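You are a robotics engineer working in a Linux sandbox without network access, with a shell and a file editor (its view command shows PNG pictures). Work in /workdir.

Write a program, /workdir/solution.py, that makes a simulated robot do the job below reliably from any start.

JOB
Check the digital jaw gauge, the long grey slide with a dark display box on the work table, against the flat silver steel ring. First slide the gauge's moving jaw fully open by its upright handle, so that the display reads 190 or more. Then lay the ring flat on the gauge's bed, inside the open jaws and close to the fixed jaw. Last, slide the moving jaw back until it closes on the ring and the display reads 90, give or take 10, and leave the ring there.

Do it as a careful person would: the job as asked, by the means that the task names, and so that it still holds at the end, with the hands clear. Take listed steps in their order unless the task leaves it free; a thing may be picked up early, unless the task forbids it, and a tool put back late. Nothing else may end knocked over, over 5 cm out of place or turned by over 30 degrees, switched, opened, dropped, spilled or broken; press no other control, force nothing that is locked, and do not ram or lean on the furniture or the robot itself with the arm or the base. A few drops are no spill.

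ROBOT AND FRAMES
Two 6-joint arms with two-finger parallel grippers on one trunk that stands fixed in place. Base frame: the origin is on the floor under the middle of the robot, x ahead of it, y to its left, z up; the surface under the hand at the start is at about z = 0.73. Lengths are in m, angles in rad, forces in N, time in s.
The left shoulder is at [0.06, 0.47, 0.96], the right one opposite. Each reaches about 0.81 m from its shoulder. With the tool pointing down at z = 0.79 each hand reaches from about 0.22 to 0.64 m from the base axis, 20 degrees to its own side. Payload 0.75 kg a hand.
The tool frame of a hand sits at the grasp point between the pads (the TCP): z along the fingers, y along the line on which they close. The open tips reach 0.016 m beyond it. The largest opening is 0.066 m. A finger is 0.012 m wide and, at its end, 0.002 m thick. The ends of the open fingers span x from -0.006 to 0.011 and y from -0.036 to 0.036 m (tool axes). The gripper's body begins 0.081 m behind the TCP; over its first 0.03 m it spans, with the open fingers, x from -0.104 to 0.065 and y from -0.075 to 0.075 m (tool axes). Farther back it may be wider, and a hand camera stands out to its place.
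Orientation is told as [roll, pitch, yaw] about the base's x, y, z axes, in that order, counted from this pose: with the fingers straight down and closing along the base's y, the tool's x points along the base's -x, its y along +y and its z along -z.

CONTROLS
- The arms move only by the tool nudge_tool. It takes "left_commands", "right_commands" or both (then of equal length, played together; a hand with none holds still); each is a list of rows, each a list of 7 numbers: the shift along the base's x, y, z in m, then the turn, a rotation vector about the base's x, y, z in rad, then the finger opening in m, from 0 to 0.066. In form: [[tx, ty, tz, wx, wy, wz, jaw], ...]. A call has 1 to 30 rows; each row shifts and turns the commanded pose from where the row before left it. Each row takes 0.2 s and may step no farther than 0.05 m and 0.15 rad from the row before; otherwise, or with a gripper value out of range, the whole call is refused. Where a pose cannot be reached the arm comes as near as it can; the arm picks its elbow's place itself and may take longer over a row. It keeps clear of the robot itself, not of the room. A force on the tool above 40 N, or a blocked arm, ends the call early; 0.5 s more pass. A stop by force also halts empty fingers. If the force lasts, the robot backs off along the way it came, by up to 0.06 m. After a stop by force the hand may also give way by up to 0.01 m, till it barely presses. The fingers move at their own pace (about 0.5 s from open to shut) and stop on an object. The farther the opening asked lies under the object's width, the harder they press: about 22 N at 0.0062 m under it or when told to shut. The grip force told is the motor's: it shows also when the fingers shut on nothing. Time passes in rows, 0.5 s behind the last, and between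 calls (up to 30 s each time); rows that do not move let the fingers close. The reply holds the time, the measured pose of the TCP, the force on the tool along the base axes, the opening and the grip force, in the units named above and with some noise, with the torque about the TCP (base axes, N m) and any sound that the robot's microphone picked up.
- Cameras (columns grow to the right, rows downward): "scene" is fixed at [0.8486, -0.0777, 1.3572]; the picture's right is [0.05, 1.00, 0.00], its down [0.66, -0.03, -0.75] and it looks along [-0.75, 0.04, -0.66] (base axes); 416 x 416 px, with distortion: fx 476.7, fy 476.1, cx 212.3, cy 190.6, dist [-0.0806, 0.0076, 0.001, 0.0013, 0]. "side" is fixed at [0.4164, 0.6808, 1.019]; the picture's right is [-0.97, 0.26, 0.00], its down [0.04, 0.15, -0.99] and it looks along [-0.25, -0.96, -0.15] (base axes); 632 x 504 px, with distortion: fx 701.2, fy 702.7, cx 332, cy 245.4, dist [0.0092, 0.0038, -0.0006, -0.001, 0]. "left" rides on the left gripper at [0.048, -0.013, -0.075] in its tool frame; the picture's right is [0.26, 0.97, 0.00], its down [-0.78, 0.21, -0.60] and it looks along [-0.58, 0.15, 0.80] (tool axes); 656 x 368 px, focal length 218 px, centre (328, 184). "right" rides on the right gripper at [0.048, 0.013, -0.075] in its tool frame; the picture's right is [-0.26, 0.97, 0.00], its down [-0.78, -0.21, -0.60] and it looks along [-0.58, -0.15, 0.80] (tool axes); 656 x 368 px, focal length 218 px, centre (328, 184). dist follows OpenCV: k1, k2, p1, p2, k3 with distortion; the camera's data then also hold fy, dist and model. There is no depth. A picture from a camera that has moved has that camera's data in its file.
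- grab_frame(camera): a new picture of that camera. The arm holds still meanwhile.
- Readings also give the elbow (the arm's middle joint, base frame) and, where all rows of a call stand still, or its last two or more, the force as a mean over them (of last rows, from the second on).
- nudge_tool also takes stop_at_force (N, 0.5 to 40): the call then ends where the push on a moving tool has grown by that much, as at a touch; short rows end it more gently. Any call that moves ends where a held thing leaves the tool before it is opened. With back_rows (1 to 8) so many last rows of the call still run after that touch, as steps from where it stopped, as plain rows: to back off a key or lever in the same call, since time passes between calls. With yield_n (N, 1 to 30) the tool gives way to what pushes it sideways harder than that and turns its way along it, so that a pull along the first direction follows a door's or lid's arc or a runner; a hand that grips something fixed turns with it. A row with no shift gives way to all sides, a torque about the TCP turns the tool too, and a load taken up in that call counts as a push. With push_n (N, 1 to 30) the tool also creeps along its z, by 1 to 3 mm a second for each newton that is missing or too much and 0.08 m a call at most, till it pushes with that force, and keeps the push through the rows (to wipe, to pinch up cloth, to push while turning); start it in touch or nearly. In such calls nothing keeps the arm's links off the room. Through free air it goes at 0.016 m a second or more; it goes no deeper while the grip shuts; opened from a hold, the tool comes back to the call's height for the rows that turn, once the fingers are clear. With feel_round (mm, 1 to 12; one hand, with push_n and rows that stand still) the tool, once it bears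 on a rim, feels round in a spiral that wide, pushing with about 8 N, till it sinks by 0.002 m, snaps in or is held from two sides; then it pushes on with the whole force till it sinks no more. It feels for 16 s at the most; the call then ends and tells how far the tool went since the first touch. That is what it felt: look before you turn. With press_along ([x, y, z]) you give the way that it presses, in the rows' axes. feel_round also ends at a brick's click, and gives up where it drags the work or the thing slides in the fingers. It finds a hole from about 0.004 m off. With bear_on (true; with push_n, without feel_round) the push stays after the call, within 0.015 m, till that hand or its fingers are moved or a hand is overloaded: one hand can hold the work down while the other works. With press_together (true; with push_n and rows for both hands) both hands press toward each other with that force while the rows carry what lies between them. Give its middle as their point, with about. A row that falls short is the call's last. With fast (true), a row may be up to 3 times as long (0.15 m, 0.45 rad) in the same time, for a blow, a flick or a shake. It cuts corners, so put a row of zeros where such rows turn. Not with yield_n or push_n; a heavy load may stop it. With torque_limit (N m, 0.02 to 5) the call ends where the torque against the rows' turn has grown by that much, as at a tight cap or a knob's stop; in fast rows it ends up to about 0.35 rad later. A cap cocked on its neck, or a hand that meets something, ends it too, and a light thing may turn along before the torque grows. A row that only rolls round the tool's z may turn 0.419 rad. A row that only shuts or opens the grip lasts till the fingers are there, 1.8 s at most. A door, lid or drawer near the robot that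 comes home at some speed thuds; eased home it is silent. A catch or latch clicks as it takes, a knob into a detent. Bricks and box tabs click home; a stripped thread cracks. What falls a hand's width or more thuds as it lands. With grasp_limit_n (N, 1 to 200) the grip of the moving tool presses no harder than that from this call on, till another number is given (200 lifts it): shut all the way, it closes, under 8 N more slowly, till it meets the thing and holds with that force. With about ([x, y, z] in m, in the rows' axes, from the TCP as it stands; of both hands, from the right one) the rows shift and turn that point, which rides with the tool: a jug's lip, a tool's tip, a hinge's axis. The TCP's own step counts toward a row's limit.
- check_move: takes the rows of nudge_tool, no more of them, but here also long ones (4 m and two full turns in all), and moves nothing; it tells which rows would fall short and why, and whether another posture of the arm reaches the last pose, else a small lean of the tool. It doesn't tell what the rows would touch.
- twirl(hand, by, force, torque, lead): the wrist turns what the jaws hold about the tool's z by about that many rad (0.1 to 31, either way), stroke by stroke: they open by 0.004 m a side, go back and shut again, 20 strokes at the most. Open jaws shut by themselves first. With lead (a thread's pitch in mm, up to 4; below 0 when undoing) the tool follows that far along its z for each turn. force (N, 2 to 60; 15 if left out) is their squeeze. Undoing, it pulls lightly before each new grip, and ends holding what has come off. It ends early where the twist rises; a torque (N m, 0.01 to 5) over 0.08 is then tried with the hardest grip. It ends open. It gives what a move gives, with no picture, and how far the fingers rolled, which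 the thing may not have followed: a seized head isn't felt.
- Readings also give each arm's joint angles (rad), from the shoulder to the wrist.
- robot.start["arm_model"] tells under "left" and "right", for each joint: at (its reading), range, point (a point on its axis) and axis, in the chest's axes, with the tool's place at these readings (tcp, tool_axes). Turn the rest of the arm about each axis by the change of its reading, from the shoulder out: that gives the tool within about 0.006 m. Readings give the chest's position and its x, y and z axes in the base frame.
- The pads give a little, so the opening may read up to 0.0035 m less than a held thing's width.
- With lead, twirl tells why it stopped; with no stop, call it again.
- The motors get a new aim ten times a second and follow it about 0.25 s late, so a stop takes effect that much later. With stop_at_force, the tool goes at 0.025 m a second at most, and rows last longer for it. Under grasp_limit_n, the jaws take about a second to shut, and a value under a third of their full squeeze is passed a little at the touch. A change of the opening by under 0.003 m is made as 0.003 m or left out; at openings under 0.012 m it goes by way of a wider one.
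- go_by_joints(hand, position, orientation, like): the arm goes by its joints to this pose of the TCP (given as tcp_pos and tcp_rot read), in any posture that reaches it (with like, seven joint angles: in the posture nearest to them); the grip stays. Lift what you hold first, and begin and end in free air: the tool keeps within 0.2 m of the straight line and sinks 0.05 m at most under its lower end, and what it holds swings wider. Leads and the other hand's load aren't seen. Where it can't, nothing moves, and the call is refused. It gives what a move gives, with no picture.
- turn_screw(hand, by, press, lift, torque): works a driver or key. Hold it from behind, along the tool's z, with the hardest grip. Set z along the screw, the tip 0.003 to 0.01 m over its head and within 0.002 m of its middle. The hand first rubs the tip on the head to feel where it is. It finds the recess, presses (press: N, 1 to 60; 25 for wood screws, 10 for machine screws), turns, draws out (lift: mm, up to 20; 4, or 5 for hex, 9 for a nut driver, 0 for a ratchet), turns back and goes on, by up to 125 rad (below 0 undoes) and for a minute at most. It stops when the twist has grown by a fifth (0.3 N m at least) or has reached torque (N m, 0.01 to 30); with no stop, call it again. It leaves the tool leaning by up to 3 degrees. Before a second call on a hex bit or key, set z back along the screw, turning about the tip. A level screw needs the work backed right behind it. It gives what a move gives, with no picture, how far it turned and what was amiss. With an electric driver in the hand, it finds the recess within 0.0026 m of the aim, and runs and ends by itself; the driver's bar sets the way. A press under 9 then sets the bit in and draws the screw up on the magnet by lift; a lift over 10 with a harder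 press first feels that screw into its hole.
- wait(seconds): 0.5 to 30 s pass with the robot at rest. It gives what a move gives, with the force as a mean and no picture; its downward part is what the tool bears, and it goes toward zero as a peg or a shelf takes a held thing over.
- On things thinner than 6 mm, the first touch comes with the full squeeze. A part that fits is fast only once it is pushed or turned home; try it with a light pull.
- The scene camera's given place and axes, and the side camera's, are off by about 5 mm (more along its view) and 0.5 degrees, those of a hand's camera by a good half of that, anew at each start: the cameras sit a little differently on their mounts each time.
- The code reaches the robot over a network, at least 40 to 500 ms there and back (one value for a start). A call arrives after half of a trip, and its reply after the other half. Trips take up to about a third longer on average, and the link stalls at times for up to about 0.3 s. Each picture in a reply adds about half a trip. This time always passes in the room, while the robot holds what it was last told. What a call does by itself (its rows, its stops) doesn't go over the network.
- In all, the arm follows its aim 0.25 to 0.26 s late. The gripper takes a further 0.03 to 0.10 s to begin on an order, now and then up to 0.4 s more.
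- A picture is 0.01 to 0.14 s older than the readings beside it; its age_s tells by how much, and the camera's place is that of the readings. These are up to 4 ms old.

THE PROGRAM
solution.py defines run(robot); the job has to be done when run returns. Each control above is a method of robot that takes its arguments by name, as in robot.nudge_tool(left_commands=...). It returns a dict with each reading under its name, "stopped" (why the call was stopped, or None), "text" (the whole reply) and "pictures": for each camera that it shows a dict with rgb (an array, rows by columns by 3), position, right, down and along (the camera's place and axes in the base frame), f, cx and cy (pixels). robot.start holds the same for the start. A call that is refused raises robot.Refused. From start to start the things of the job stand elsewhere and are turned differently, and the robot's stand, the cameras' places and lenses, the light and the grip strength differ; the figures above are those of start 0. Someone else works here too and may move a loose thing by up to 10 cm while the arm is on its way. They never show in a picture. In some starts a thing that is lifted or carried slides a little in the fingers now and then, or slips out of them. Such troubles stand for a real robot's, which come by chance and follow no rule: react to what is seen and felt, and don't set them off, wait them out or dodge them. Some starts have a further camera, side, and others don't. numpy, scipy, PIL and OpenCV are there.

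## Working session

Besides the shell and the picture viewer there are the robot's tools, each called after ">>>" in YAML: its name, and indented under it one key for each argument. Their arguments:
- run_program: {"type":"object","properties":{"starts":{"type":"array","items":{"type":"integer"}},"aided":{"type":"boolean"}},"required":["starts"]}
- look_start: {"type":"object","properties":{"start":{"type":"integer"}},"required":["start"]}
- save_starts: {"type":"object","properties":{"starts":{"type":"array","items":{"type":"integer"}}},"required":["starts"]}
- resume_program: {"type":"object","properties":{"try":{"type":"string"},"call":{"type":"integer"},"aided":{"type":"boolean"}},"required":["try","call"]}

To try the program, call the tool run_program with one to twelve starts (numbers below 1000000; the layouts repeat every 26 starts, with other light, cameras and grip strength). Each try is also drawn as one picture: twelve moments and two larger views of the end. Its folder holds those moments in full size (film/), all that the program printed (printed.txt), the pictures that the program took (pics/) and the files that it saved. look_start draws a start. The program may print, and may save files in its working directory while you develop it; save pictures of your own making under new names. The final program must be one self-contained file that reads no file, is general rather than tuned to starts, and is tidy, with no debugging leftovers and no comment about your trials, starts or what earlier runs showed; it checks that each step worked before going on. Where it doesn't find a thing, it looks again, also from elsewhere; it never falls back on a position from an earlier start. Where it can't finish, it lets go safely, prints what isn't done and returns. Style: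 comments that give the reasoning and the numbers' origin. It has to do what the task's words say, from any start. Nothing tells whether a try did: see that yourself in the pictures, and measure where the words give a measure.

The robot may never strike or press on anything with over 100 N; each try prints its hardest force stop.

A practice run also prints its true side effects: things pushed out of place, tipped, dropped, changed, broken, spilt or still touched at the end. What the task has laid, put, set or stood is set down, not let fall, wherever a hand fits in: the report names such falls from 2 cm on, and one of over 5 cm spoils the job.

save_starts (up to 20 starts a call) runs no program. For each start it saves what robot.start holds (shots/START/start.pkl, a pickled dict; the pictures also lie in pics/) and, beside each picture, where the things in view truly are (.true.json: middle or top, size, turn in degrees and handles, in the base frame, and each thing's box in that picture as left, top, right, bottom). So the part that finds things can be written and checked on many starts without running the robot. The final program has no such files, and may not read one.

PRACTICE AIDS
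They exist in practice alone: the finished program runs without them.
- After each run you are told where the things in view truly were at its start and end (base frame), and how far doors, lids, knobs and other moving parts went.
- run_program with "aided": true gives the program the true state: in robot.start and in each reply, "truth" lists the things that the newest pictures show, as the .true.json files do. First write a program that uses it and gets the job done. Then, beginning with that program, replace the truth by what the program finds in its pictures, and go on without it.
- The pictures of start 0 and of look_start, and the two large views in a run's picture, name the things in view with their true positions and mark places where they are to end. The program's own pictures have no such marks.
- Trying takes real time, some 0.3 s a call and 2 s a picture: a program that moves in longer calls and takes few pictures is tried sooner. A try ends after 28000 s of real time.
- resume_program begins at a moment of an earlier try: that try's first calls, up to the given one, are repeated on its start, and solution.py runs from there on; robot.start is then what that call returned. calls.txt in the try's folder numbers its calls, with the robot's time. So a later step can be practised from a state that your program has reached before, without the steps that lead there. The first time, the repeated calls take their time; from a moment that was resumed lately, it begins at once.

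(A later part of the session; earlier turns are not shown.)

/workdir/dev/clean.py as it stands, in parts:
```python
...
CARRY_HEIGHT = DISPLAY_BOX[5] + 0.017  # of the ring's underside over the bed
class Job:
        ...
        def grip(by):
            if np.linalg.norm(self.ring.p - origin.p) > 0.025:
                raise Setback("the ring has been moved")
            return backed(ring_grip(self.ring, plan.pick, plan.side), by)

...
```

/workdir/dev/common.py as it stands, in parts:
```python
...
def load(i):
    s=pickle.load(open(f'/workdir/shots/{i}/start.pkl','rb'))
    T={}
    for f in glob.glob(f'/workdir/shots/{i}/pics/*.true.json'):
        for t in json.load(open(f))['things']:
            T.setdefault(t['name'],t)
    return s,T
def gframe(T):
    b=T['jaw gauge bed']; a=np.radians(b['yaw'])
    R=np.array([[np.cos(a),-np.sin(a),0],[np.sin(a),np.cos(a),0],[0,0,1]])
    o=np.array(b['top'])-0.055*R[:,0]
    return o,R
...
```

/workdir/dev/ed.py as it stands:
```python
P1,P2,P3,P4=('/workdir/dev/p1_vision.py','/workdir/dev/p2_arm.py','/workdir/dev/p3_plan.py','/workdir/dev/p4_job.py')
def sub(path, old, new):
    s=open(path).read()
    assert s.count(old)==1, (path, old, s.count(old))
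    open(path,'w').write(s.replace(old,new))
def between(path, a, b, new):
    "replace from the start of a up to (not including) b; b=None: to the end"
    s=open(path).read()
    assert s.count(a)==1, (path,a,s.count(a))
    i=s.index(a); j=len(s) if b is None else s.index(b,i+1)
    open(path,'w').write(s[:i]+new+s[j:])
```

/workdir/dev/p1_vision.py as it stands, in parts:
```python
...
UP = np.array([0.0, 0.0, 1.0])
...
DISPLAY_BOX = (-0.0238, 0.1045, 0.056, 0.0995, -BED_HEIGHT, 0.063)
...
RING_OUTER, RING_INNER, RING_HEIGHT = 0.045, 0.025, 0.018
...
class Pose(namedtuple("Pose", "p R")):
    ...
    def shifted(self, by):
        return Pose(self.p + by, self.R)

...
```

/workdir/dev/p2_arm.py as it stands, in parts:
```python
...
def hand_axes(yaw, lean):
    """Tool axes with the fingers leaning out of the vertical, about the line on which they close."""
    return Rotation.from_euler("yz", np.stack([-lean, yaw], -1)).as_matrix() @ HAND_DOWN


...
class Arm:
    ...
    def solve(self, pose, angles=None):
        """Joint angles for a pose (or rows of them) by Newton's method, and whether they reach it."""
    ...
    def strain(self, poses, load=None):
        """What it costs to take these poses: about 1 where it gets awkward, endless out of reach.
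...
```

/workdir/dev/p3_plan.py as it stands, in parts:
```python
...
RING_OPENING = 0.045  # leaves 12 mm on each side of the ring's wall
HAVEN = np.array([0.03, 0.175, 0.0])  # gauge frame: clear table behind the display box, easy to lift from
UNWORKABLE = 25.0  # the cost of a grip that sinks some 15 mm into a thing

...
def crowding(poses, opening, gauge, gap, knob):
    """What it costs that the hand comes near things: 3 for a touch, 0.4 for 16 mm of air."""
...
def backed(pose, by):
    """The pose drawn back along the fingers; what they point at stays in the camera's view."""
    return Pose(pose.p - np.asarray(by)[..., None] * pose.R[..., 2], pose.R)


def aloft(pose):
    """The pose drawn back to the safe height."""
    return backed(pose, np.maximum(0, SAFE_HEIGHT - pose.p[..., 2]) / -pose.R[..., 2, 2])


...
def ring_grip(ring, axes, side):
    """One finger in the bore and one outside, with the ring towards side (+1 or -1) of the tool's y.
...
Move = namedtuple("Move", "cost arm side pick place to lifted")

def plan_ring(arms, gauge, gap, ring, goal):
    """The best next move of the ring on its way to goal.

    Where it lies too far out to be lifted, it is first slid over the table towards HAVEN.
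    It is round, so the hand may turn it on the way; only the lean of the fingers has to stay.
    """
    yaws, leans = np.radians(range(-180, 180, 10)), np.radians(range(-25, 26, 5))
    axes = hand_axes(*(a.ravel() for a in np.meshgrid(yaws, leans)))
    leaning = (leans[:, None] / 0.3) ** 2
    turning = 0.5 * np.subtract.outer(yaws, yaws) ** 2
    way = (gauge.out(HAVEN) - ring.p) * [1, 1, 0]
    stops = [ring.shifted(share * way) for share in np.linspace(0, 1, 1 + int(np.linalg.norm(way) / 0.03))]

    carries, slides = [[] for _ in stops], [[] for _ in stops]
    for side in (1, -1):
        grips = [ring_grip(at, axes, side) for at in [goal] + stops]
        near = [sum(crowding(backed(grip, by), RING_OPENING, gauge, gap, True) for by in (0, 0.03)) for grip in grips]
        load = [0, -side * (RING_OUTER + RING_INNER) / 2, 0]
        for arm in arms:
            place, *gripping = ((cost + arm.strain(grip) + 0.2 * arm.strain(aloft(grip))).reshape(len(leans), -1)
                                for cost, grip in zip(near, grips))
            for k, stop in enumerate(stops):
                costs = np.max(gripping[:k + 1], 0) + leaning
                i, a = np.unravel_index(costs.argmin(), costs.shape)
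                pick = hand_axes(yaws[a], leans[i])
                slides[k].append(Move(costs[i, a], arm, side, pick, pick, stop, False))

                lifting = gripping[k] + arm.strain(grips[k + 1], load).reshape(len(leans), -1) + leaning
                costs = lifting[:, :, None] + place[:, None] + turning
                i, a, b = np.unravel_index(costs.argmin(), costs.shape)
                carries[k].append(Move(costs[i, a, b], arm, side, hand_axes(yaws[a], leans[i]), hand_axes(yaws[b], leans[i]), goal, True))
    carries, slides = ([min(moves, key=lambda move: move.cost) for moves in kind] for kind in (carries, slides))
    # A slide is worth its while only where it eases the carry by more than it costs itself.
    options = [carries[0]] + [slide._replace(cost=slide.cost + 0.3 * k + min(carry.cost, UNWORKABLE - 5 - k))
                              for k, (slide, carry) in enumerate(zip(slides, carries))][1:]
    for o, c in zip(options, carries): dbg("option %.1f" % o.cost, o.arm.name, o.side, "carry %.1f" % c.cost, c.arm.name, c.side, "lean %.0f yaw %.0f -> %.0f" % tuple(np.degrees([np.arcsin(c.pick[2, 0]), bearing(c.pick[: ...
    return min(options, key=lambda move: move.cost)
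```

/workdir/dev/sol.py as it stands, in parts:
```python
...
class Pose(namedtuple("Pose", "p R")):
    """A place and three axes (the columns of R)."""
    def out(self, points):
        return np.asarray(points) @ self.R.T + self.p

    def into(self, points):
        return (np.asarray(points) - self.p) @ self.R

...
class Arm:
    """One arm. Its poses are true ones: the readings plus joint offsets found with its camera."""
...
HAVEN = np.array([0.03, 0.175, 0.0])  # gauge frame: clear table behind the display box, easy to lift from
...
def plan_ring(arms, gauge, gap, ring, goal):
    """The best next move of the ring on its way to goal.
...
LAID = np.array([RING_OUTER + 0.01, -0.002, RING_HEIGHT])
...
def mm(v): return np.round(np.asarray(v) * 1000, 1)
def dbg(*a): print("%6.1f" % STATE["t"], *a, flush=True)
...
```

```bash
cd /workdir; cat dev/p4_job.py; cat dev/build.py; cat dev/shim.py; cat dev/ed.py; cat dev/t8.py
```

```text
# ---------------------------------------------------------------------------------- the job

FAST, STEADY, SLOW = 0.03, 0.015, 0.006  # m a row: in free air, with the ring, close to things
CLOSED_GAP = 2 * RING_OUTER
# The middle of the laid ring's top in the gauge's frame: 10 mm from the fixed jaw, 13 from the display box.
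LAID = np.array([RING_OUTER + 0.01, -0.002, RING_HEIGHT])
CARRY_HEIGHT = DISPLAY_BOX[5] + 0.017  # of the ring's underside over the bed


class Job:
    def __init__(self, robot):
        self.robot = robot
        self.arms = []
        self.arms += [Arm(robot, name, self.arms) for name in ("left", "right")]
        self.gauge = self.gap = self.ring = None
        self.held = None  # the ring in the tool frame of the hand that carries it
        self.opened = False

    # -------------------------------------------------------------------------- looking

    def register(self, view, pivot, shift, twist):
        """Corrects a view's pose by the gauge in it and measures the gap; tells if that worked."""
        outline = gauge_outline(self.gauge, self.gap, view.pose.p)
        if self.ring:
            outline = outline[~hidden(outline[:, :3], view.pose.p, [ring_solid(self.ring)])]
        found = fit(view, outline, pivot, np.r_[3 * [shift], 3 * [twist], 0.003], self.gauge.R[:, 0])
        dbg("  register q %.2f n %d" % (quality(found.hits, 80), np.isfinite(found.hits).sum()), "move", mm(found.motion.out(pivot) - pivot), mm(turn_vector(found.motion.R)), "doubt", mm(found.doubt), "gap", self.gap and mm(self.gap + found.slide), truth(self.gauge))  # DBG
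        if quality(found.hits, 80) < 0.42:
            return False
        view.pose = found.motion.inverse().times(view.pose)
        if self.gap is not None:
            self.gap += found.slide
        return True

    def see_gauge(self, arm):
        view, doubt = arm.look(), arm.doubt()
        if self.held:
            self.ring = arm.pose.times(self.held)
        if self.register(view, arm.pose.p, 0.009 * doubt, 0.05 * doubt):
            arm.correct(view.pose)
            view.pose = arm.pose.times(arm.mount)
            dbg("  offsets", mm(arm.offsets), "tcp in gauge", mm(self.gauge.into(arm.pose.p)))  # DBG
        return view

    def see_handle(self, arm):
        self.see_gauge(arm)
        if arm.doubt() > 0.6:
            raise Setback(f"the {arm.name} camera does not show the gauge")

    def see_ring(self, arm):
        """Finds the ring again, in the hand or close to where it was seen last."""
        view = self.see_gauge(arm)
        expected = arm.pose.times(self.held) if self.held else self.ring
        for shift, tilt in ((0.004, 0.04), (0.012, 0.15)):
            worth, ring = fit_ring(view, expected, self.gauge, self.gap, shift, tilt)
            dbg("  ring q %.2f" % worth, mm(self.gauge.into(ring.p)), "tilt", mm(ring.R[:2, 2]), "moved", mm(ring.p - expected.p), "in tool", mm(arm.pose.into(ring.p)), mm(arm.pose.R.T @ ring.R[:, 2]), truth(self.gauge))  # DBG
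            if worth > 0.5:
                self.ring = ring
                self.held = self.held and arm.pose.inverse().times(ring)
                return
        raise Setback("the ring is not where it was")

    def overviews(self):
        """Views of the whole place: the fixed camera's, then, one by one, the hands' from above."""
        picture = self.robot.grab_frame(camera="scene")["pictures"]["scene"]
        yield View(picture, camera_pose(picture)), 0.5

    def survey(self):
        """Finds the gauge, the gap and the ring afresh."""
        for view, doubt in self.overviews():
            self.gap = self.ring = None
            if self.gauge is None:
                worth, gauge = find_gauge(view)
                if worth < 0.45:
                    continue
                self.gauge = gauge
            if not self.register(view, self.gauge.p, 0.009 * doubt, 0.02 * doubt):
                continue
            self.gap = find_gap(view, self.gauge)
            worth, ring = find_ring(view, self.gauge, self.gap)
            dbg("survey ring q %.2f" % worth, mm(self.gauge.into(ring.p)), ring.p, "tilt", mm(ring.R[:2, 2]), "gap", mm(self.gap), truth(self.gauge))  # DBG
            if worth > 0.55:
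                self.ring = ring
                self.register(view, self.gauge.p, 0.002, 0.005)
                return
        raise Setback("the gauge or the ring is not to be seen")

    def ring_is_laid(self):
        u, v, z = self.gauge.into(self.ring.p) - LAID
        return abs(u) < 0.016 and abs(v) < 0.014 and abs(z) < 0.006 and self.ring.R[2, 2] > np.cos(0.1)

    # -------------------------------------------------------------------------- moving

    def approach(self, arm, target, look, distances, about=TCP):
        """Closes in on target(0) by stages, and leaves each only when a picture shows the hand in line."""
        for distance in distances:
            for _ in range(4):
                arm.go(target(distance), SLOW if distance < 0.035 else STEADY, 0.0015 + 0.02 * distance, about)
                look(arm)
                miss = np.linalg.norm(arm.pose.out(about) - target(distance).out(about))
                dbg("stage", distance, "miss", mm(arm.pose.out(about) - target(distance).out(about)), mm(arm.pose.apart(target(distance))[1]))  # DBG
                if miss < 0.003 + 0.03 * distance:
                    break
            else:
                raise Setback(f"the {arm.name} hand does not come into line")

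    def withdraw(self, arm):
        """Lets go, draws the hand back the way it came, and parks it in front of its shoulder."""
        if arm.opening < arm.width - 0.003:
            arm.set_opening(min(arm.width + 0.025, FULLY_OPEN))
        arm.load, self.held = 0.0, None
        if arm.pose.p[2] < SAFE_HEIGHT - 0.02:
            arm.go(backed(arm.pose, 0.04), SLOW, touching=True)
            arm.go(aloft(arm.pose), FAST)
        arm.opening = FULLY_OPEN
        parked = Pose(arm.points[1] + [0.24, 0, 0.09], HAND_DOWN)
        if arm.pose.apart(parked)[0] > 0.03:
            arm.go(parked, FAST, 0.02)

    def slide(self, goal):
        """Slides the jaw by its handle until it stops at goal, or as far as one grip reaches."""
        arm, axes, end = plan_stroke(self.arms, self.gauge, self.gap, goal)
        arm.go(aloft(knob_grip(self.gauge, self.gap, axes)), FAST)
        self.see_handle(arm)
        self.approach(arm, lambda by: backed(knob_grip(self.gauge, self.gap, axes), by), self.see_handle, (0.045, 0.0))
        arm.set_opening(0.0)
        if abs(arm.width - 2 * KNOB_RADIUS) > 0.006:
            raise Setback("the fingers have missed the handle")
        self.see_gauge(arm)

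        sign, trail = np.sign(end - self.gap), 0.002
        for _ in range(10):
            before, start = self.gap, arm.pose
            left = sign * (end - before)
            # Each leg starts where the hand is, so that no sideways strain builds up. It asks for
            # as much more as the soft arm trailed in the one before. The last leg is a short one,
            # and asks for 3 mm more, some 5 N, to meet the stop.
            last = left < 0.02
            ask = trail + (max(left, 0) + 0.003 if last else min(left - 0.012, 0.05))
            arm.go(start.shifted(sign * ask * self.gauge.R[:, 0]), SLOW if last else 0.01, touching=True)
            self.gap = np.clip(before + (arm.pose.p - start.p) @ self.gauge.R[:, 0], *sorted((before, goal)))
            self.see_gauge(arm)
            dbg("leg ask %.1f moved %.1f gap %.1f trail %.1f" % tuple(mm([ask, sign * (self.gap - before), self.gap, trail])), truth(self.gauge))  # DBG
            if last and sign * (end - self.gap) < (0.0025 if end == goal else 0.01):
                return
            trail = np.clip(ask - sign * (self.gap - before), 0, 0.01)
        raise Setback("the jaw does not come to its stop")

    def holding(self, point, axes):
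        """The hand's pose, turned about like axes, in which the ring is level at this point."""
        axes = tipped(axes @ self.held.R[:, 2]).T @ axes
        return Pose(point - axes @ self.held.p, axes)

    def lay_ring(self):
        goal = Pose(self.gauge.out(LAID), np.eye(3))
        plan = plan_carry(self.arms, self.gauge, self.gap, self.ring, goal)
        if plan.cost > UNWORKABLE:
            raise Setback("there is no room to grip the ring")
        arm, origin = plan.arm, self.ring

        def grip(by):
            if np.linalg.norm(self.ring.p - origin.p) > 0.025:
                raise Setback("the ring has been moved")
            return backed(ring_grip(self.ring, plan.pick, plan.side), by)

        arm.opening = RING_OPENING
        if arm.angles_when_seen is None:
            # The ring alone does not tell how the hand is off: look at the gauge first.
            arm.go(aloft(ring_grip(goal, plan.place, plan.side)), FAST)
            self.see_handle(arm)
        arm.go(aloft(grip(0)), FAST)
        self.see_ring(arm)
        self.approach(arm, grip, self.see_ring, (0.09, 0.04, 0.006))
        arm.go(grip(-0.001), SLOW, touching=True)
        arm.set_opening(0.0)
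        if abs(arm.width - (RING_OUTER - RING_INNER)) > 0.005:
            raise Setback("the fingers have missed the ring")
        self.held = arm.pose.inverse().times(self.ring)
        self.see_ring(arm)

        arm.load = RING_WEIGHT
        # Just off the table first, and out from under the slab; then over the display box.
        point = self.ring.p + 0.012 * UP
        point[0] = max(point[0], SLAB[1] + RING_OUTER + 0.02)
        arm.go(arm.pose.shifted(point - self.ring.p), SLOW, 0.004)
        self.see_ring(arm)
        point[2] = goal.p[2] + CARRY_HEIGHT
        arm.go(self.holding(point, plan.pick), STEADY, 0.004, self.held.p)
        self.see_ring(arm)
        self.approach(arm, lambda by: self.holding(goal.p + by * UP, plan.place), self.see_ring,
                      (CARRY_HEIGHT, 0.03, 0.006), self.held.p)
        arm.go(self.holding(goal.p - 0.003 * UP, plan.place), SLOW, touching=True)
        self.see_ring(arm)

    # -------------------------------------------------------------------------- the order of steps

    def next_step(self):
        """Looks how things stand and does what is due; tells whether the job is done."""
        for arm in self.arms:
            self.withdraw(arm)
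        self.survey()
        is_open = self.gap > FULL_GAP - 0.005
        self.opened = self.opened or is_open
        if self.opened and self.ring_is_laid():
            if self.gap < CLOSED_GAP + 0.004:
                return True
            self.slide(CLOSED_GAP)
        elif is_open:
            self.lay_ring()
        else:
            self.slide(FULL_GAP)
        return False


def run(robot):
    job = Job(robot)
    for _ in range(10):
        try:
            if job.next_step():
                print("Done: the jaw is closed on the ring.")
                return
        except Setback as setback:
            print("Setback:", setback)
    print("Not done.")
import sys, re
parts=['p1_vision','p2_arm','p3_plan','p4_job']
import os
src=''.join(open(f'/workdir/dev/{p}.py').read() for p in parts if os.path.exists(f'/workdir/dev/{p}.py'))
dev=src+open('/workdir/dev/shim.py').read()
open('/workdir/dev/sol.py','w').write(dev)
clean=''.join(l for l in src.splitlines(True) if not l.rstrip().endswith('# DBG'))
open('/workdir/dev/clean.py','w').write(clean)
if len(sys.argv)>1:
    open('/workdir/solution.py','w').write(clean if sys.argv[1]=='clean' else dev)
print(len(clean.splitlines()),'lines')


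# ---------------------------------------------------------------------------------- development only
import pickle, time, traceback
np.set_printoptions(linewidth=220, suppress=True, precision=4)
STATE = {"t": 0.0, "truth": {}}
def mm(v): return np.round(np.asarray(v) * 1000, 1)
def dbg(*a): print("%6.1f" % STATE["t"], *a, flush=True)
def truth(gauge):
    T = STATE["truth"]
    if "jaw gauge bed" not in T: return ""
    b = T["jaw gauge bed"]; R = turn(np.radians(b["yaw"]) * UP); g = Pose(np.array(b["top"]) - 0.055 * R[:, 0], R)
    s = ""
    if "ring gauge" in T: s += " TRUE ring %s tilt %s" % (mm(g.into(np.array(T["ring gauge"]["centre"]) + 0.009 * UP)), T["ring gauge"].get("tilt"))
    if "sliding gauge jaw" in T: s += " gap %.1f" % (200 - 1000 * T["sliding gauge jaw"].get("now", np.nan))
    return s
class Spy:
    def __init__(s, robot):
        s.r, s.start, s.Refused, s.L = robot, robot.start, robot.Refused, [("start", {}, robot.start)]
        s.note(robot.start)
    def note(s, rep):
        STATE["t"] = rep.get("time_s", STATE["t"])
        for t in rep.get("truth") or []: STATE["truth"][t["name"]] = t
    def __getattr__(s, name):
        def call(**kw):
            rep = getattr(s.r, name)(**kw); s.L.append((name, kw, rep)); s.note(rep)
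            if name == "nudge_tool":
                h = "left" if "left_commands" in kw else "right"
                extra = [l for l in rep["text"].split("\n") if not l.startswith(("left", "right", "chest", "time_s", "stops so far"))]
                dbg("    #%d" % (len(s.L) - 1), h, rep[h + "_tcp_pos"], "F", rep[h + "_wrist_force"], "w", rep[h + "_width"], rep[h + "_finger_force"], *extra)
            else: dbg("    #%d" % (len(s.L) - 1), name, kw)
            return rep
        return call
if "run" in globals():
    real_run = run
    def run(robot):
        spy = Spy(robot)
        try: real_run(spy)
        finally:
            if SAVE_LOG: pickle.dump(spy.L, open("log.pkl", "wb"))
SAVE_LOG = True
P1,P2,P3,P4=('/workdir/dev/p1_vision.py','/workdir/dev/p2_arm.py','/workdir/dev/p3_plan.py','/workdir/dev/p4_job.py')
def sub(path, old, new):
    s=open(path).read()
    assert s.count(old)==1, (path, old, s.count(old))
    open(path,'w').write(s.replace(old,new))
def between(path, a, b, new):
    "replace from the start of a up to (not including) b; b=None: to the end"
    s=open(path).read()
    assert s.count(a)==1, (path,a,s.count(a))
    i=s.index(a); j=len(s) if b is None else s.index(b,i+1)
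    open(path,'w').write(s[:i]+new+s[j:])
import sys; sys.path.insert(0,'/workdir/dev')
from common import load,gframe
from sol import *
import sol
sol.dbg=lambda *a:None
class R: pass
def desc(c): return "%s %+d lean %3.0f yaw %4.0f -> %4.0f" % (c.arm.name[0],c.side,*np.degrees([np.arcsin(c.pick[2, 0]), bearing(-1j*0+c.pick[:, 1].real) if 0 else np.arctan2(-c.pick[0,1],c.pick[1,1]), np.arctan2(-c.place[0,1],c.place[1,1])]))
for i in range(int(sys.argv[1]),26,2):
    s,T=load(i); o,A=gframe(T); g=Pose(o,A); r=Pose(np.array(T['ring gauge']['centre'])+[0,0,.009],np.eye(3))
    rb=R(); rb.start=s
    arms=[Arm(rb,n,[]) for n in('left','right')]; t2=time.time(); goal=Pose(g.out(LAID),np.eye(3)); out='%2d'%i
    for _ in range(3):
        c=plan_ring(arms,g,0.2,r,goal)
        if c.lifted: break
        out+=' slide %3.0f mm %s |'%(1000*np.linalg.norm(c.to.p-r.p),desc(c)[:22]); r=c.to
    a=c.arm; held=ring_grip(r,c.pick,c.side).inverse().times(r).p; a.load=held
    q=a.solve(ring_grip(r,c.pick,c.side))[0]; M0=a.moment(q,held); a.angles=q; dev=[]
    top=r.shifted((goal.p[2]+CARRY_HEIGHT-r.p[2])*UP)
    for P in (ring_grip(top,c.pick,c.side),ring_grip(goal.shifted(CARRY_HEIGHT*UP),c.place,c.side),ring_grip(goal,c.place,c.side)):
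        p=a.line(a.angles,P,0.015,held); b=a.bearable(p); dev.append(np.linalg.norm(a.forward(p)[0].p-a.forward(b)[0].p,axis=1).max()); a.angles=b[-1]; q3=locals().get('q3',[]); dev.append(b[-1][2]/1000)
    print(out,'carry %.1f'%c.cost,desc(c),'M %.2f %.2f'%(M0,a.moment(a.angles,held)),'dev',mm(dev[::2]),'q3',mm(dev[1::2]),'t %.1f'%(time.time()-t2),flush=True)
```

View /workdir/start0/pics/000_scene.png

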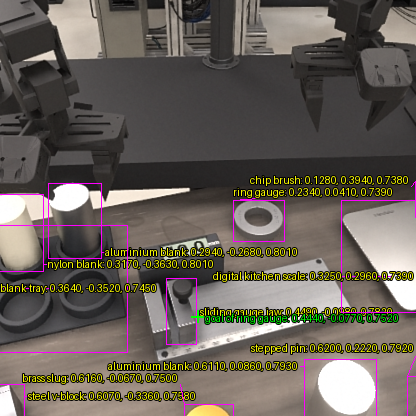

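```bash
cd /workdir; ls runs; ls runs/007_start0 runs/013_start0; cat dev/common.py; cat dev/exp.py; cat dev/e1.py; export OMP_NUM_THREADS=1; python3 dev/build.py; (python3 dev/t8.py 0 > /tmp/a0 &  python3 dev/t8.py 1 > /tmp/a1; wait); cat /tmp/a0 /tmp/a1 | sort -n
```

```text
003_start0
004_start12
005_start26
005_start6
006_start0
007_start0
008_start0
009_start0
010_start0
011_start0
012_start0
013_start0
runs/007_start0:
calls.txt
film
film.png
log.pkl
pics
printed.txt
solution.py

runs/013_start0:
calls.txt
film
film.png
pics
printed.txt
solution.py
import pickle, json, numpy as np, cv2, glob, os
def load(i):
    s=pickle.load(open(f'/workdir/shots/{i}/start.pkl','rb'))
    T={}
    for f in glob.glob(f'/workdir/shots/{i}/pics/*.true.json'):
        for t in json.load(open(f))['things']:
            T.setdefault(t['name'],t)
    return s,T
def gframe(T):
    b=T['jaw gauge bed']; a=np.radians(b['yaw'])
    R=np.array([[np.cos(a),-np.sin(a),0],[np.sin(a),np.cos(a),0],[0,0,1]])
    o=np.array(b['top'])-0.055*R[:,0]
    return o,R
def proj(p,P):
    P=np.atleast_2d(P)-p['position']
    x=P@p['right'];y=P@p['down'];z=P@p['along']
    x=x/z;y=y/z
    if 'dist' in p:
        k1,k2,p1,p2,k3=p['dist']; r=x*x+y*y; g=1+k1*r+k2*r*r+k3*r**3
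        x,y=x*g+2*p1*x*y+p2*(r+2*x*x), y*g+p1*(r+2*y*y)+2*p2*x*y
    return np.c_[p['f']*x+p['cx'],p.get('fy',p['f'])*y+p['cy']]
def ray(p,uv):
    K=np.array([[p['f'],0,p['cx']],[0,p.get('fy',p['f']),p['cy']],[0,0,1]])
    n=cv2.undistortPoints(np.array(uv,float).reshape(-1,1,2),K,np.array(p.get('dist',[0]*5),float)).reshape(-1,2)
    return n[:,:1]*p['right']+n[:,1:]*p['down']+p['along']
def box(u0,u1,v0,v1,z0,z1):
    c=np.array([[u,v,z] for u in(u0,u1) for v in (v0,v1) for z in (z0,z1)])
    return [(c[a],c[b]) for a in range(8) for b in range(a) if bin(a^b).count('1')==1]
# usage: python3 dev/exp.py body.py  -> solution.py = library + body
import sys
src=''.join(open(f'/workdir/dev/{p}.py').read() for p in ['p1_vision','p2_arm','p3_plan','p4_job'])
open('/workdir/solution.py','w').write(src+'\n'+open(sys.argv[1]).read()+open('/workdir/dev/shim.py').read().replace('SAVE_LOG = True','SAVE_LOG = False'))
def run(robot):
    global dbg
    say=print
    dbg=lambda *a: None
    for c in ('left','right'): robot.start['pictures'][c]=robot.grab_frame(camera=c)['pictures'][c]
    job=Job(robot); a=job.arms[1]
    held=np.array([0,-0.035,0])
    a.opening=0.0
    def levers(q):
        R,t,pts=np.eye(3),0,[]
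        for axis,point,ch in zip(a.axes,a.points,q-a.at):
            pts.append(R@point+t); R=R@turn(ch*axis); t=pts[-1]-R@point
        P=a.forward(q)[0]; out=unit((pts[4]-pts[1])*[1,1,0])
        d=np.array([(x-pts[1])@out for x in (pts[2],pts[4],P.p,P.out(held))])
        return d, d@[0.85,0.87,0.45,0.62]
    def raw(q,n):
        aim=a.forward(q)[0]; row=difference(aim,a.aim); n=max(n,1+int(max(np.linalg.norm(row[:3])/0.048,np.linalg.norm(row[3:])/0.14)))
        rep=a.robot.nudge_tool(right_commands=n*[[*map(float,row/n),0.0]]); a.aim=aim; a.read(rep)
        if rep['stopped']: a.aim=a.forward(a.angles)[0]
        return rep
    a.aim=a.forward(a.angles+np.array([4,-21,12,6,-27,-9])/1000)[0]
    def rel(rows):
        for r in rows: a.aim=a.aim.shifted(np.array(r[:3]))
        a.send(np.array(rows))
    for i in range(5): rel([[0,0,0.008,0,0,0],[0]*6,[0]*6])
    rel(10*[[0.0,-0.005,0.0,0,0,0]])
    rel(24*[[0.0,-0.0,0.005,0,0,0]])
    say(a.pose.p,a.angles)
    sag=np.array([0,-0.025,-0.005,0,0,0])
    for z,lean,yaw in ((0.87,0.0,2.4),(0.89,0.3,2.6),):
      b=1.0
      for r in (0.40,0.42,0.44,0.46,0.475,0.49,0.505,0.52,0.535,0.55):
        goal=Pose(np.array([0.06+r*np.cos(b),-0.47+r*np.sin(b),z]),hand_axes(yaw,lean))
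        q=a.solve(goal,a.angles)[0]; q0=a.angles
        n=int(np.abs(q-q0).max()/0.012)+1
        for k in range(0,n,25):
            m=min(25,n-k); rep=raw(q0+(q-q0)*(k+m)/n+sag,m)
        q1=a.angles; d,M=levers(q1); t0=rep['time_s']
        rep=raw(q1+sag+[0,-0.085,0,0,0,0],1); q2=a.angles; s=rep['stopped']
        rep2=raw(q1+sag+[0,-0.085,0,0,0,0],1); q3=a.angles
        say('r %.2f'%r,q1.round(2),'levers',d.round(3),'M %.3f'%M,'dq2',mm(q2-q1)[1],mm(q3-q1)[1],'dt %.2f %.2f'%(rep['time_s']-t0,rep2['time_s']-t0),'F',rep['right_wrist_force'],rep2['right_wrist_force'],bool(s),bool(rep2['stopped']))
      break
1034 lines
 0 slide 141 mm r -1 lean  -5 yaw -170 | carry 3.4 r -1 lean  -5 yaw   -0 ->   20 M 1.06 1.33 dev [0. 0. 0.] q3 [1.6 0.9 1. ] t 4.5
 1 carry 2.0 r -1 lean  -5 yaw   -0 ->   10 M 1.02 1.29 dev [0. 0. 0.] q3 [1.7 1.1 1.1] t 2.8
 2 carry 3.6 r -1 lean  -5 yaw   90 ->   20 M 1.06 1.33 dev [0. 0. 0.] q3 [1.7 0.9 1. ] t 2.2
 3 carry 2.7 r -1 lean  -5 yaw   -0 ->   20 M 1.01 1.33 dev [0. 0. 0.] q3 [1.7 0.9 1. ] t 1.8
 4 carry 2.0 r -1 lean  -5 yaw   10 ->   10 M 1.04 1.29 dev [0. 0. 0.] q3 [1.7 1.1 1.1] t 3.3
 5 carry 3.8 l +1 lean -15 yaw -180 -> -140 M 0.68 0.92 dev [0. 0. 0.] q3 [2.3 1.9 1.9] t 3.1
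 6 carry 4.2 l -1 lean -10 yaw   -0 ->   -0 M 1.11 1.39 dev [0. 0. 0.] q3 [1.6 0.8 0.9] t 2.4
 7 slide 105 mm r -1 lean  -5 yaw   -0 | carry 4.4 r -1 lean -15 yaw   10 ->   20 M 1.05 1.37 dev [0. 0. 0.] q3 [1.7 0.9 1. ] t 5.1
 8 carry 4.6 l -1 lean -10 yaw   -0 ->   -0 M 1.07 1.39 dev [0. 0. 0.] q3 [1.7 0.8 0.9] t 2.4
 9 slide  31 mm r +1 lean   0 yaw  -20 | carry 5.3 r +1 lean  10 yaw  -90 -> -160 M 1.12 1.46 dev [ 0.  27.  32.4] q3 [1.6 0.  0.1] t 6.8
10 slide  72 mm r +1 lean   0 yaw  100 | carry 4.3 r -1 lean -15 yaw   -0 ->   20 M 1.05 1.37 dev [0. 0. 0.] q3 [1.7 0.9 1. ] t 3.7
11 slide  39 mm r -1 lean  -5 yaw -180 | carry 4.4 r -1 lean -15 yaw   10 ->   20 M 1.06 1.37 dev [0. 0. 0.] q3 [1.7 0.9 1. ] t 4.1
12 slide 119 mm r -1 lean   0 yaw   90 | carry 4.2 r -1 lean -15 yaw   -0 ->   20 M 1.04 1.37 dev [0. 0. 0.] q3 [1.7 0.9 1. ] t 3.3
13 slide 103 mm r -1 lean -15 yaw -170 | carry 2.6 r -1 lean  -5 yaw   -0 ->   20 M 1.02 1.33 dev [0. 0. 0.] q3 [1.7 0.9 1. ] t 5.2
14 carry 2.5 r +1 lean   0 yaw   90 ->  100 M 1.03 1.31 dev [0. 0. 0.] q3 [1.7 0.9 1. ] t 3.1
15 carry 2.0 r -1 lean  -5 yaw  -10 ->   10 M 0.99 1.29 dev [0. 0. 0.] q3 [1.8 1.1 1.1] t 3.2
16 slide 135 mm r -1 lean   0 yaw   90 | carry 4.2 r -1 lean -15 yaw   -0 ->   20 M 1.04 1.37 dev [0. 0. 0.] q3 [1.7 0.9 1. ] t 3.8
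17 carry 9.7 l +1 lean -15 yaw -170 -> -130 M 1.16 1.39 dev [53.9  0.   0. ] q3 [1.1 0.8 0.8] t 1.7
18 carry 4.2 r -1 lean -15 yaw   -0 ->   20 M 1.05 1.37 dev [0. 0. 0.] q3 [1.7 0.9 1. ] t 1.8
19 carry 7.7 l -1 lean -20 yaw   -0 ->  -10 M 1.08 1.44 dev [0. 0. 0.] q3 [1.7 0.8 0.8] t 2.9
20 carry 9.1 r -1 lean -20 yaw  120 ->   20 M 1.12 1.43 dev [0. 0. 0.] q3 [1.7 0.7 0.8] t 2.8
21 slide  95 mm r -1 lean  -5 yaw   10 | carry 4.5 r -1 lean -15 yaw   10 ->   20 M 1.06 1.37 dev [0. 0. 0.] q3 [1.7 0.9 1. ] t 5.0
22 slide  95 mm r -1 lean   0 yaw   -0 | carry 3.2 r -1 lean  -5 yaw   -0 ->   20 M 1.06 1.33 dev [0. 0. 0.] q3 [1.6 0.9 1. ] t 4.0
23 slide 101 mm r -1 lean   0 yaw   -0 | carry 2.9 r -1 lean  -5 yaw   -0 ->   20 M 1.00 1.33 dev [0. 0. 0.] q3 [1.7 0.9 1. ] t 3.1
24 slide 161 mm r +1 lean  -5 yaw   10 | carry 3.3 r -1 lean -10 yaw   -0 ->   10 M 1.06 1.32 dev [0. 0. 0.] q3 [1.6 1.  1. ] t 5.0
25 carry 2.3 r -1 lean  -5 yaw   -0 ->   10 M 0.94 1.26 dev [0. 0. 0.] q3 [1.9 1.1 1.2] t 2.2
```

```bash
cd /workdir; export OMP_NUM_THREADS=1; cat > dev/t16.py <<'E'
import sys; sys.path.insert(0,'/workdir/dev')
from common import load,gframe
from sol import *
import sol
class R: pass
for i in map(int,sys.argv[1:]):
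    s,T=load(i); o,A=gframe(T); g=Pose(o,A); r=Pose(np.array(T['ring gauge']['centre'])+[0,0,.009],np.eye(3))
    rb=R(); rb.start=s
    arms=[Arm(rb,n,[]) for n in('left','right')]; goal=Pose(g.out(LAID),np.eye(3))
    print('layout',i,'ring',r.p,mm(g.into(r.p)),'goal',goal.p,'haven',g.out(HAVEN),'shoulders',arms[0].points[1],arms[1].points[1])
    c=plan_ring(arms,g,0.2,r,goal)
E
python3 dev/t16.py 9 17 19 20 6 8
```

```text
layout 9 ring [ 0.304 -0.012  0.748] [210.6 207.3  -4. ] goal [ 0.5429 -0.1166  0.77  ] haven [ 0.3761 -0.1807  0.752 ] shoulders [0.06   0.47   0.9599] [ 0.06   -0.47    0.9599]
   0.0 option 6.5 right 1 carry 6.5 right 1 lean 15 yaw -70 -> -160
   0.0 option 5.8 right 1 carry 5.3 right 1 lean 10 yaw -90 -> -160
   0.0 option 6.0 right -1 carry 5.1 right 1 lean 10 yaw -90 -> -160
   0.0 option 6.3 right -1 carry 5.1 right -1 lean -15 yaw 30 -> 20
   0.0 option 6.2 right -1 carry 4.6 right -1 lean -15 yaw 10 -> 20
   0.0 option 6.4 right -1 carry 4.3 right 1 lean 10 yaw -170 -> -160
   0.0 option 6.8 right -1 carry 4.4 right 1 lean 10 yaw -180 -> -160
layout 17 ring [ 0.241 -0.004  0.748] [112.7 191.9  -4. ] goal [ 0.4429 -0.0166  0.77  ] haven [ 0.2761 -0.0807  0.752 ] shoulders [0.0599 0.4699 0.96  ] [ 0.0599 -0.4701  0.96  ]
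   0.0 option 9.7 left 1 carry 9.7 left 1 lean -15 yaw -170 -> -130
   0.0 option 14.4 right -1 carry 11.2 right -1 lean -15 yaw -230 -> 20
   0.0 option 10.9 left -1 carry 7.1 right -1 lean -15 yaw 0 -> 20
layout 19 ring [0.287 0.035 0.748] [151.6 187.1  -4. ] goal [ 0.4929 -0.0166  0.77  ] haven [ 0.3261 -0.0807  0.752 ] shoulders [0.06   0.4699 0.9601] [ 0.06   -0.4701  0.9601]
   0.0 option 7.7 left -1 carry 7.7 left -1 lean -20 yaw 0 -> -10
   0.0 option 8.2 left -1 carry 7.4 left -1 lean -20 yaw 0 -> -10
   0.0 option 11.7 left -1 carry 10.6 right -1 lean -20 yaw -250 -> 30
   0.0 option 12.6 left -1 carry 10.8 right -1 lean -20 yaw -260 -> 30
   0.0 option 14.0 left -1 carry 10.9 right -1 lean -20 yaw 20 -> 20
layout 20 ring [ 0.308 -0.026  0.748] [147.4 217.8  -4. ] goal [ 0.5429 -0.0666  0.77  ] haven [ 0.3761 -0.1307  0.752 ] shoulders [0.0599 0.47   0.9601] [ 0.0603 -0.47    0.9601]
   0.0 option 9.1 right -1 carry 9.1 right -1 lean -20 yaw -240 -> 20
   0.0 option 9.5 right -1 carry 8.9 right -1 lean -20 yaw -240 -> 20
   0.0 option 9.8 right -1 carry 8.9 right -1 lean -20 yaw -250 -> 20
   0.0 option 10.3 right -1 carry 9.0 right -1 lean -20 yaw 20 -> 20
   0.0 option 10.2 right -1 carry 8.5 right -1 lean -20 yaw 10 -> 20
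layout 6 ring [0.273 0.02  0.748] [128.8 155.4  -4. ] goal [ 0.4429 -0.0166  0.77  ] haven [ 0.2761 -0.0807  0.752 ] shoulders [0.0601 0.4701 0.96  ] [ 0.0601 -0.4699  0.96  ]
   0.0 option 4.2 left -1 carry 4.2 left -1 lean -10 yaw 0 -> 0
   0.0 option 8.4 right 1 carry 7.4 left -1 lean -15 yaw 0 -> 0
   0.0 option 12.1 left -1 carry 10.6 right -1 lean -15 yaw -250 -> 20
   0.0 option 9.3 left -1 carry 7.0 right -1 lean -15 yaw 0 -> 20
layout 8 ring [0.267 0.037 0.748] [146.8 157.4  -4. ] goal [ 0.4429 -0.0166  0.77  ] haven [ 0.2761 -0.0807  0.752 ] shoulders [0.0601 0.47   0.96  ] [ 0.0601 -0.47    0.96  ]
   0.0 option 4.6 left -1 carry 4.6 left -1 lean -10 yaw 0 -> 0
   0.0 option 6.3 right 1 carry 5.1 left -1 lean -10 yaw 0 -> 0
   0.0 option 12.2 left -1 carry 10.5 right 1 lean -15 yaw 0 -> 90
   0.0 option 9.3 left -1 carry 7.1 right -1 lean -15 yaw 0 -> 20
```

```bash
cd /workdir; export OMP_NUM_THREADS=1; cat > /tmp/e.py <<'E'
import sys; sys.path.insert(0,'/workdir/dev')
from ed import *
sub(P3,'UNWORKABLE = 25.0','CARRY_HEIGHT = DISPLAY_BOX[5] + 0.017  # of the ring\'s underside over the bed\nUNWORKABLE = 25.0')
sub(P4,"CARRY_HEIGHT = DISPLAY_BOX[5] + 0.017  # of the ring's underside over the bed\n","")
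between(P3,'def plan_ring(',None,'''def plan_ring(arms, gauge, gap, ring, goal):
    """The best next move of the ring on its way to goal.

    Where it lies too far out to be lifted, it is first slid over the table towards HAVEN.
    It is round, so the hand may turn it on the way; only the lean of the fingers has to stay.
    """
    yaw, lean = np.meshgrid(np.radians(range(-180, 180, 10)), np.radians(range(-25, 26, 5)))
    axes = hand_axes(yaw.ravel(), lean.ravel())
    leaning = (lean.ravel() / 0.3) ** 2
    picks, places = np.nonzero(lean.reshape(-1, 1) == lean.ravel())
    way = (gauge.out(HAVEN) - ring.p) * [1, 1, 0]
    stops = [ring.shifted(share * way) for share in np.linspace(0, 1, 1 + int(np.linalg.norm(way) / 0.03))]

    carries, slides = [[] for _ in stops], [[] for _ in stops]
    for side in (1, -1):
        grips = [ring_grip(at, axes, side) for at in stops + [goal]]
        raised = [grip.shifted((goal.p[2] + CARRY_HEIGHT - at.p[2]) * UP) for grip, at in zip(grips, stops + [goal])]
        near = [sum(crowding(backed(grip, by), RING_OPENING, gauge, gap, True) for by in (0, 0.03)) for grip in grips]
        load = [0, -side * (RING_OUTER + RING_INNER) / 2, 0]
        for arm in arms:
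            gripping = [cost + arm.strain(grip) + 0.2 * arm.strain(aloft(grip)) for cost, grip in zip(near, grips)]
            placing = gripping[-1] + 0.3 * arm.strain(raised[-1])
            rolls = [arm.solve(grip)[0][:, 5] for grip in grips]
            for k, stop in enumerate(stops):
                costs = np.max(gripping[:k + 1], 0) + leaning
                a = costs.argmin()
                slides[k].append(Move(costs[a], arm, side, axes[a], axes[a], stop, False))

                lifting = gripping[k] + leaning + np.maximum(arm.strain(grips[k], load), arm.strain(raised[k], load))
                costs = lifting[picks] + placing[places] + 0.5 * (rolls[k][picks] - rolls[-1][places]) ** 2
                a = costs.argmin()
                carries[k].append(Move(costs[a], arm, side, axes[picks[a]], axes[places[a]], goal, True))
    carries, slides = ([min(moves, key=lambda move: move.cost) for moves in kind] for kind in (carries, slides))
    # A slide is worth its while only where it eases the carry by more than it costs itself.
    options = [carries[0]] + [slide._replace(cost=slide.cost + 0.3 * k + min(carry.cost, UNWORKABLE - 5 - k))
                              for k, (slide, carry) in enumerate(zip(slides, carries))][1:]
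    for o, c in zip(options, carries): dbg("option %.1f" % o.cost, o.arm.name, o.side, "carry %.1f" % c.cost, c.arm.name, c.side, "lean %.0f yaw %.0f -> %.0f" % tuple(np.degrees([np.arcsin(c.pick[2, 0]), np.arctan2(-c.pick[0, 1], c.pick[1, 1]), np.arctan2(-c.place[0, 1], c.place[1, 1])])))  # DBG
    return min(options, key=lambda move: move.cost)
''')
E
python3 /tmp/e.py; python3 dev/build.py; (python3 dev/t8.py 0 > /tmp/a0 &  python3 dev/t8.py 1 > /tmp/a1; wait); cat /tmp/a0 /tmp/a1 | sort -n
```

```text
1035 lines
 0 slide 141 mm r -1 lean  -5 yaw -170 | carry 3.6 r -1 lean  -5 yaw   -0 ->   20 M 1.06 1.33 dev [0. 0. 0.] q3 [1.6 0.9 1. ] t 6.2
 1 carry 2.1 r -1 lean  -5 yaw   10 ->   10 M 1.01 1.29 dev [0. 0. 0.] q3 [1.7 1.1 1.1] t 3.9
 2 carry 3.4 r -1 lean  -5 yaw   90 ->   20 M 1.06 1.33 dev [0. 0. 0.] q3 [1.7 0.9 1. ] t 3.2
 3 carry 3.0 r -1 lean  -5 yaw   -0 ->   20 M 1.01 1.33 dev [0. 0. 0.] q3 [1.7 0.9 1. ] t 2.5
 4 carry 2.2 r -1 lean  -5 yaw   10 ->   10 M 1.04 1.29 dev [0. 0. 0.] q3 [1.7 1.1 1.1] t 4.6
 5 carry 3.6 l +1 lean -15 yaw -180 -> -130 M 0.68 0.90 dev [0. 0. 0.] q3 [2.3 1.9 2. ] t 4.3
 6 carry 4.5 l -1 lean -10 yaw   -0 ->   -0 M 1.11 1.39 dev [0. 0. 0.] q3 [1.6 0.8 0.9] t 3.2
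 7 slide 105 mm r -1 lean  -5 yaw   -0 | carry 4.8 r -1 lean -15 yaw   10 ->   20 M 1.05 1.37 dev [0. 0. 0.] q3 [1.7 0.9 1. ] t 6.9
 8 carry 4.9 l -1 lean -10 yaw   -0 ->   -0 M 1.07 1.39 dev [0. 0. 0.] q3 [1.7 0.8 0.9] t 3.3
 9 slide  31 mm r +1 lean   0 yaw  -20 | carry 5.6 r -1 lean -15 yaw   90 ->   20 M 1.11 1.37 dev [0. 0. 0.] q3 [1.7 0.9 1. ] t 9.3
10 slide  72 mm r +1 lean   0 yaw  100 | carry 4.7 r -1 lean -15 yaw   -0 ->   20 M 1.05 1.37 dev [0. 0. 0.] q3 [1.7 0.9 1. ] t 5.0
11 slide  39 mm r -1 lean  -5 yaw -180 | carry 4.8 r -1 lean -15 yaw   10 ->   20 M 1.06 1.37 dev [0. 0. 0.] q3 [1.7 0.9 1. ] t 5.7
12 slide 119 mm r -1 lean   0 yaw   90 | carry 4.6 r -1 lean -15 yaw   -0 ->   20 M 1.04 1.37 dev [0. 0. 0.] q3 [1.7 0.9 1. ] t 4.5
13 slide 103 mm r -1 lean -15 yaw -170 | carry 2.9 r -1 lean  -5 yaw   -0 ->   20 M 1.02 1.33 dev [0. 0. 0.] q3 [1.7 0.9 1. ] t 7.0
14 carry 2.8 r +1 lean  -5 yaw   90 ->  100 M 1.01 1.30 dev [0. 0. 0.] q3 [1.8 1.  1. ] t 4.2
15 carry 2.2 r -1 lean  -5 yaw   -0 ->   10 M 0.98 1.29 dev [0. 0. 0.] q3 [1.8 1.1 1.1] t 4.5
16 slide 135 mm r -1 lean   0 yaw   90 | carry 4.6 r -1 lean -15 yaw   -0 ->   20 M 1.04 1.37 dev [0. 0. 0.] q3 [1.7 0.9 1. ] t 5.2
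17 carry 10.0 l +1 lean -15 yaw -170 -> -130 M 1.16 1.39 dev [53.9  0.   0. ] q3 [1.1 0.8 0.8] t 2.2
18 carry 4.7 r -1 lean -15 yaw   -0 ->   20 M 1.05 1.37 dev [0. 0. 0.] q3 [1.7 0.9 1. ] t 2.6
19 carry 8.3 l -1 lean -20 yaw   -0 ->  -10 M 1.08 1.44 dev [0. 0. 0.] q3 [1.7 0.8 0.8] t 3.7
20 carry 10.1 r -1 lean -20 yaw  110 ->   20 M 1.11 1.43 dev [0. 0. 0.] q3 [1.7 0.7 0.8] t 3.6
21 slide  63 mm r -1 lean  -5 yaw -180 | carry 5.2 r -1 lean -15 yaw   20 ->   20 M 1.08 1.37 dev [0. 0. 0.] q3 [1.7 0.9 1. ] t 7.5
22 slide 127 mm r -1 lean   0 yaw   -0 | carry 3.2 r -1 lean  -5 yaw   -0 ->   20 M 1.00 1.33 dev [0. 0. 0.] q3 [1.7 0.9 1. ] t 4.5
23 slide 101 mm r -1 lean   0 yaw   -0 | carry 3.2 r -1 lean  -5 yaw   -0 ->   20 M 1.00 1.33 dev [0. 0. 0.] q3 [1.7 0.9 1. ] t 4.2
24 slide 161 mm r +1 lean  -5 yaw   10 | carry 3.5 r -1 lean -10 yaw   -0 ->   10 M 1.06 1.32 dev [0. 0. 0.] q3 [1.6 1.  1. ] t 7.1
25 carry 2.6 r -1 lean  -5 yaw   -0 ->   10 M 0.94 1.26 dev [0. 0. 0.] q3 [1.9 1.1 1.2] t 3.1
```

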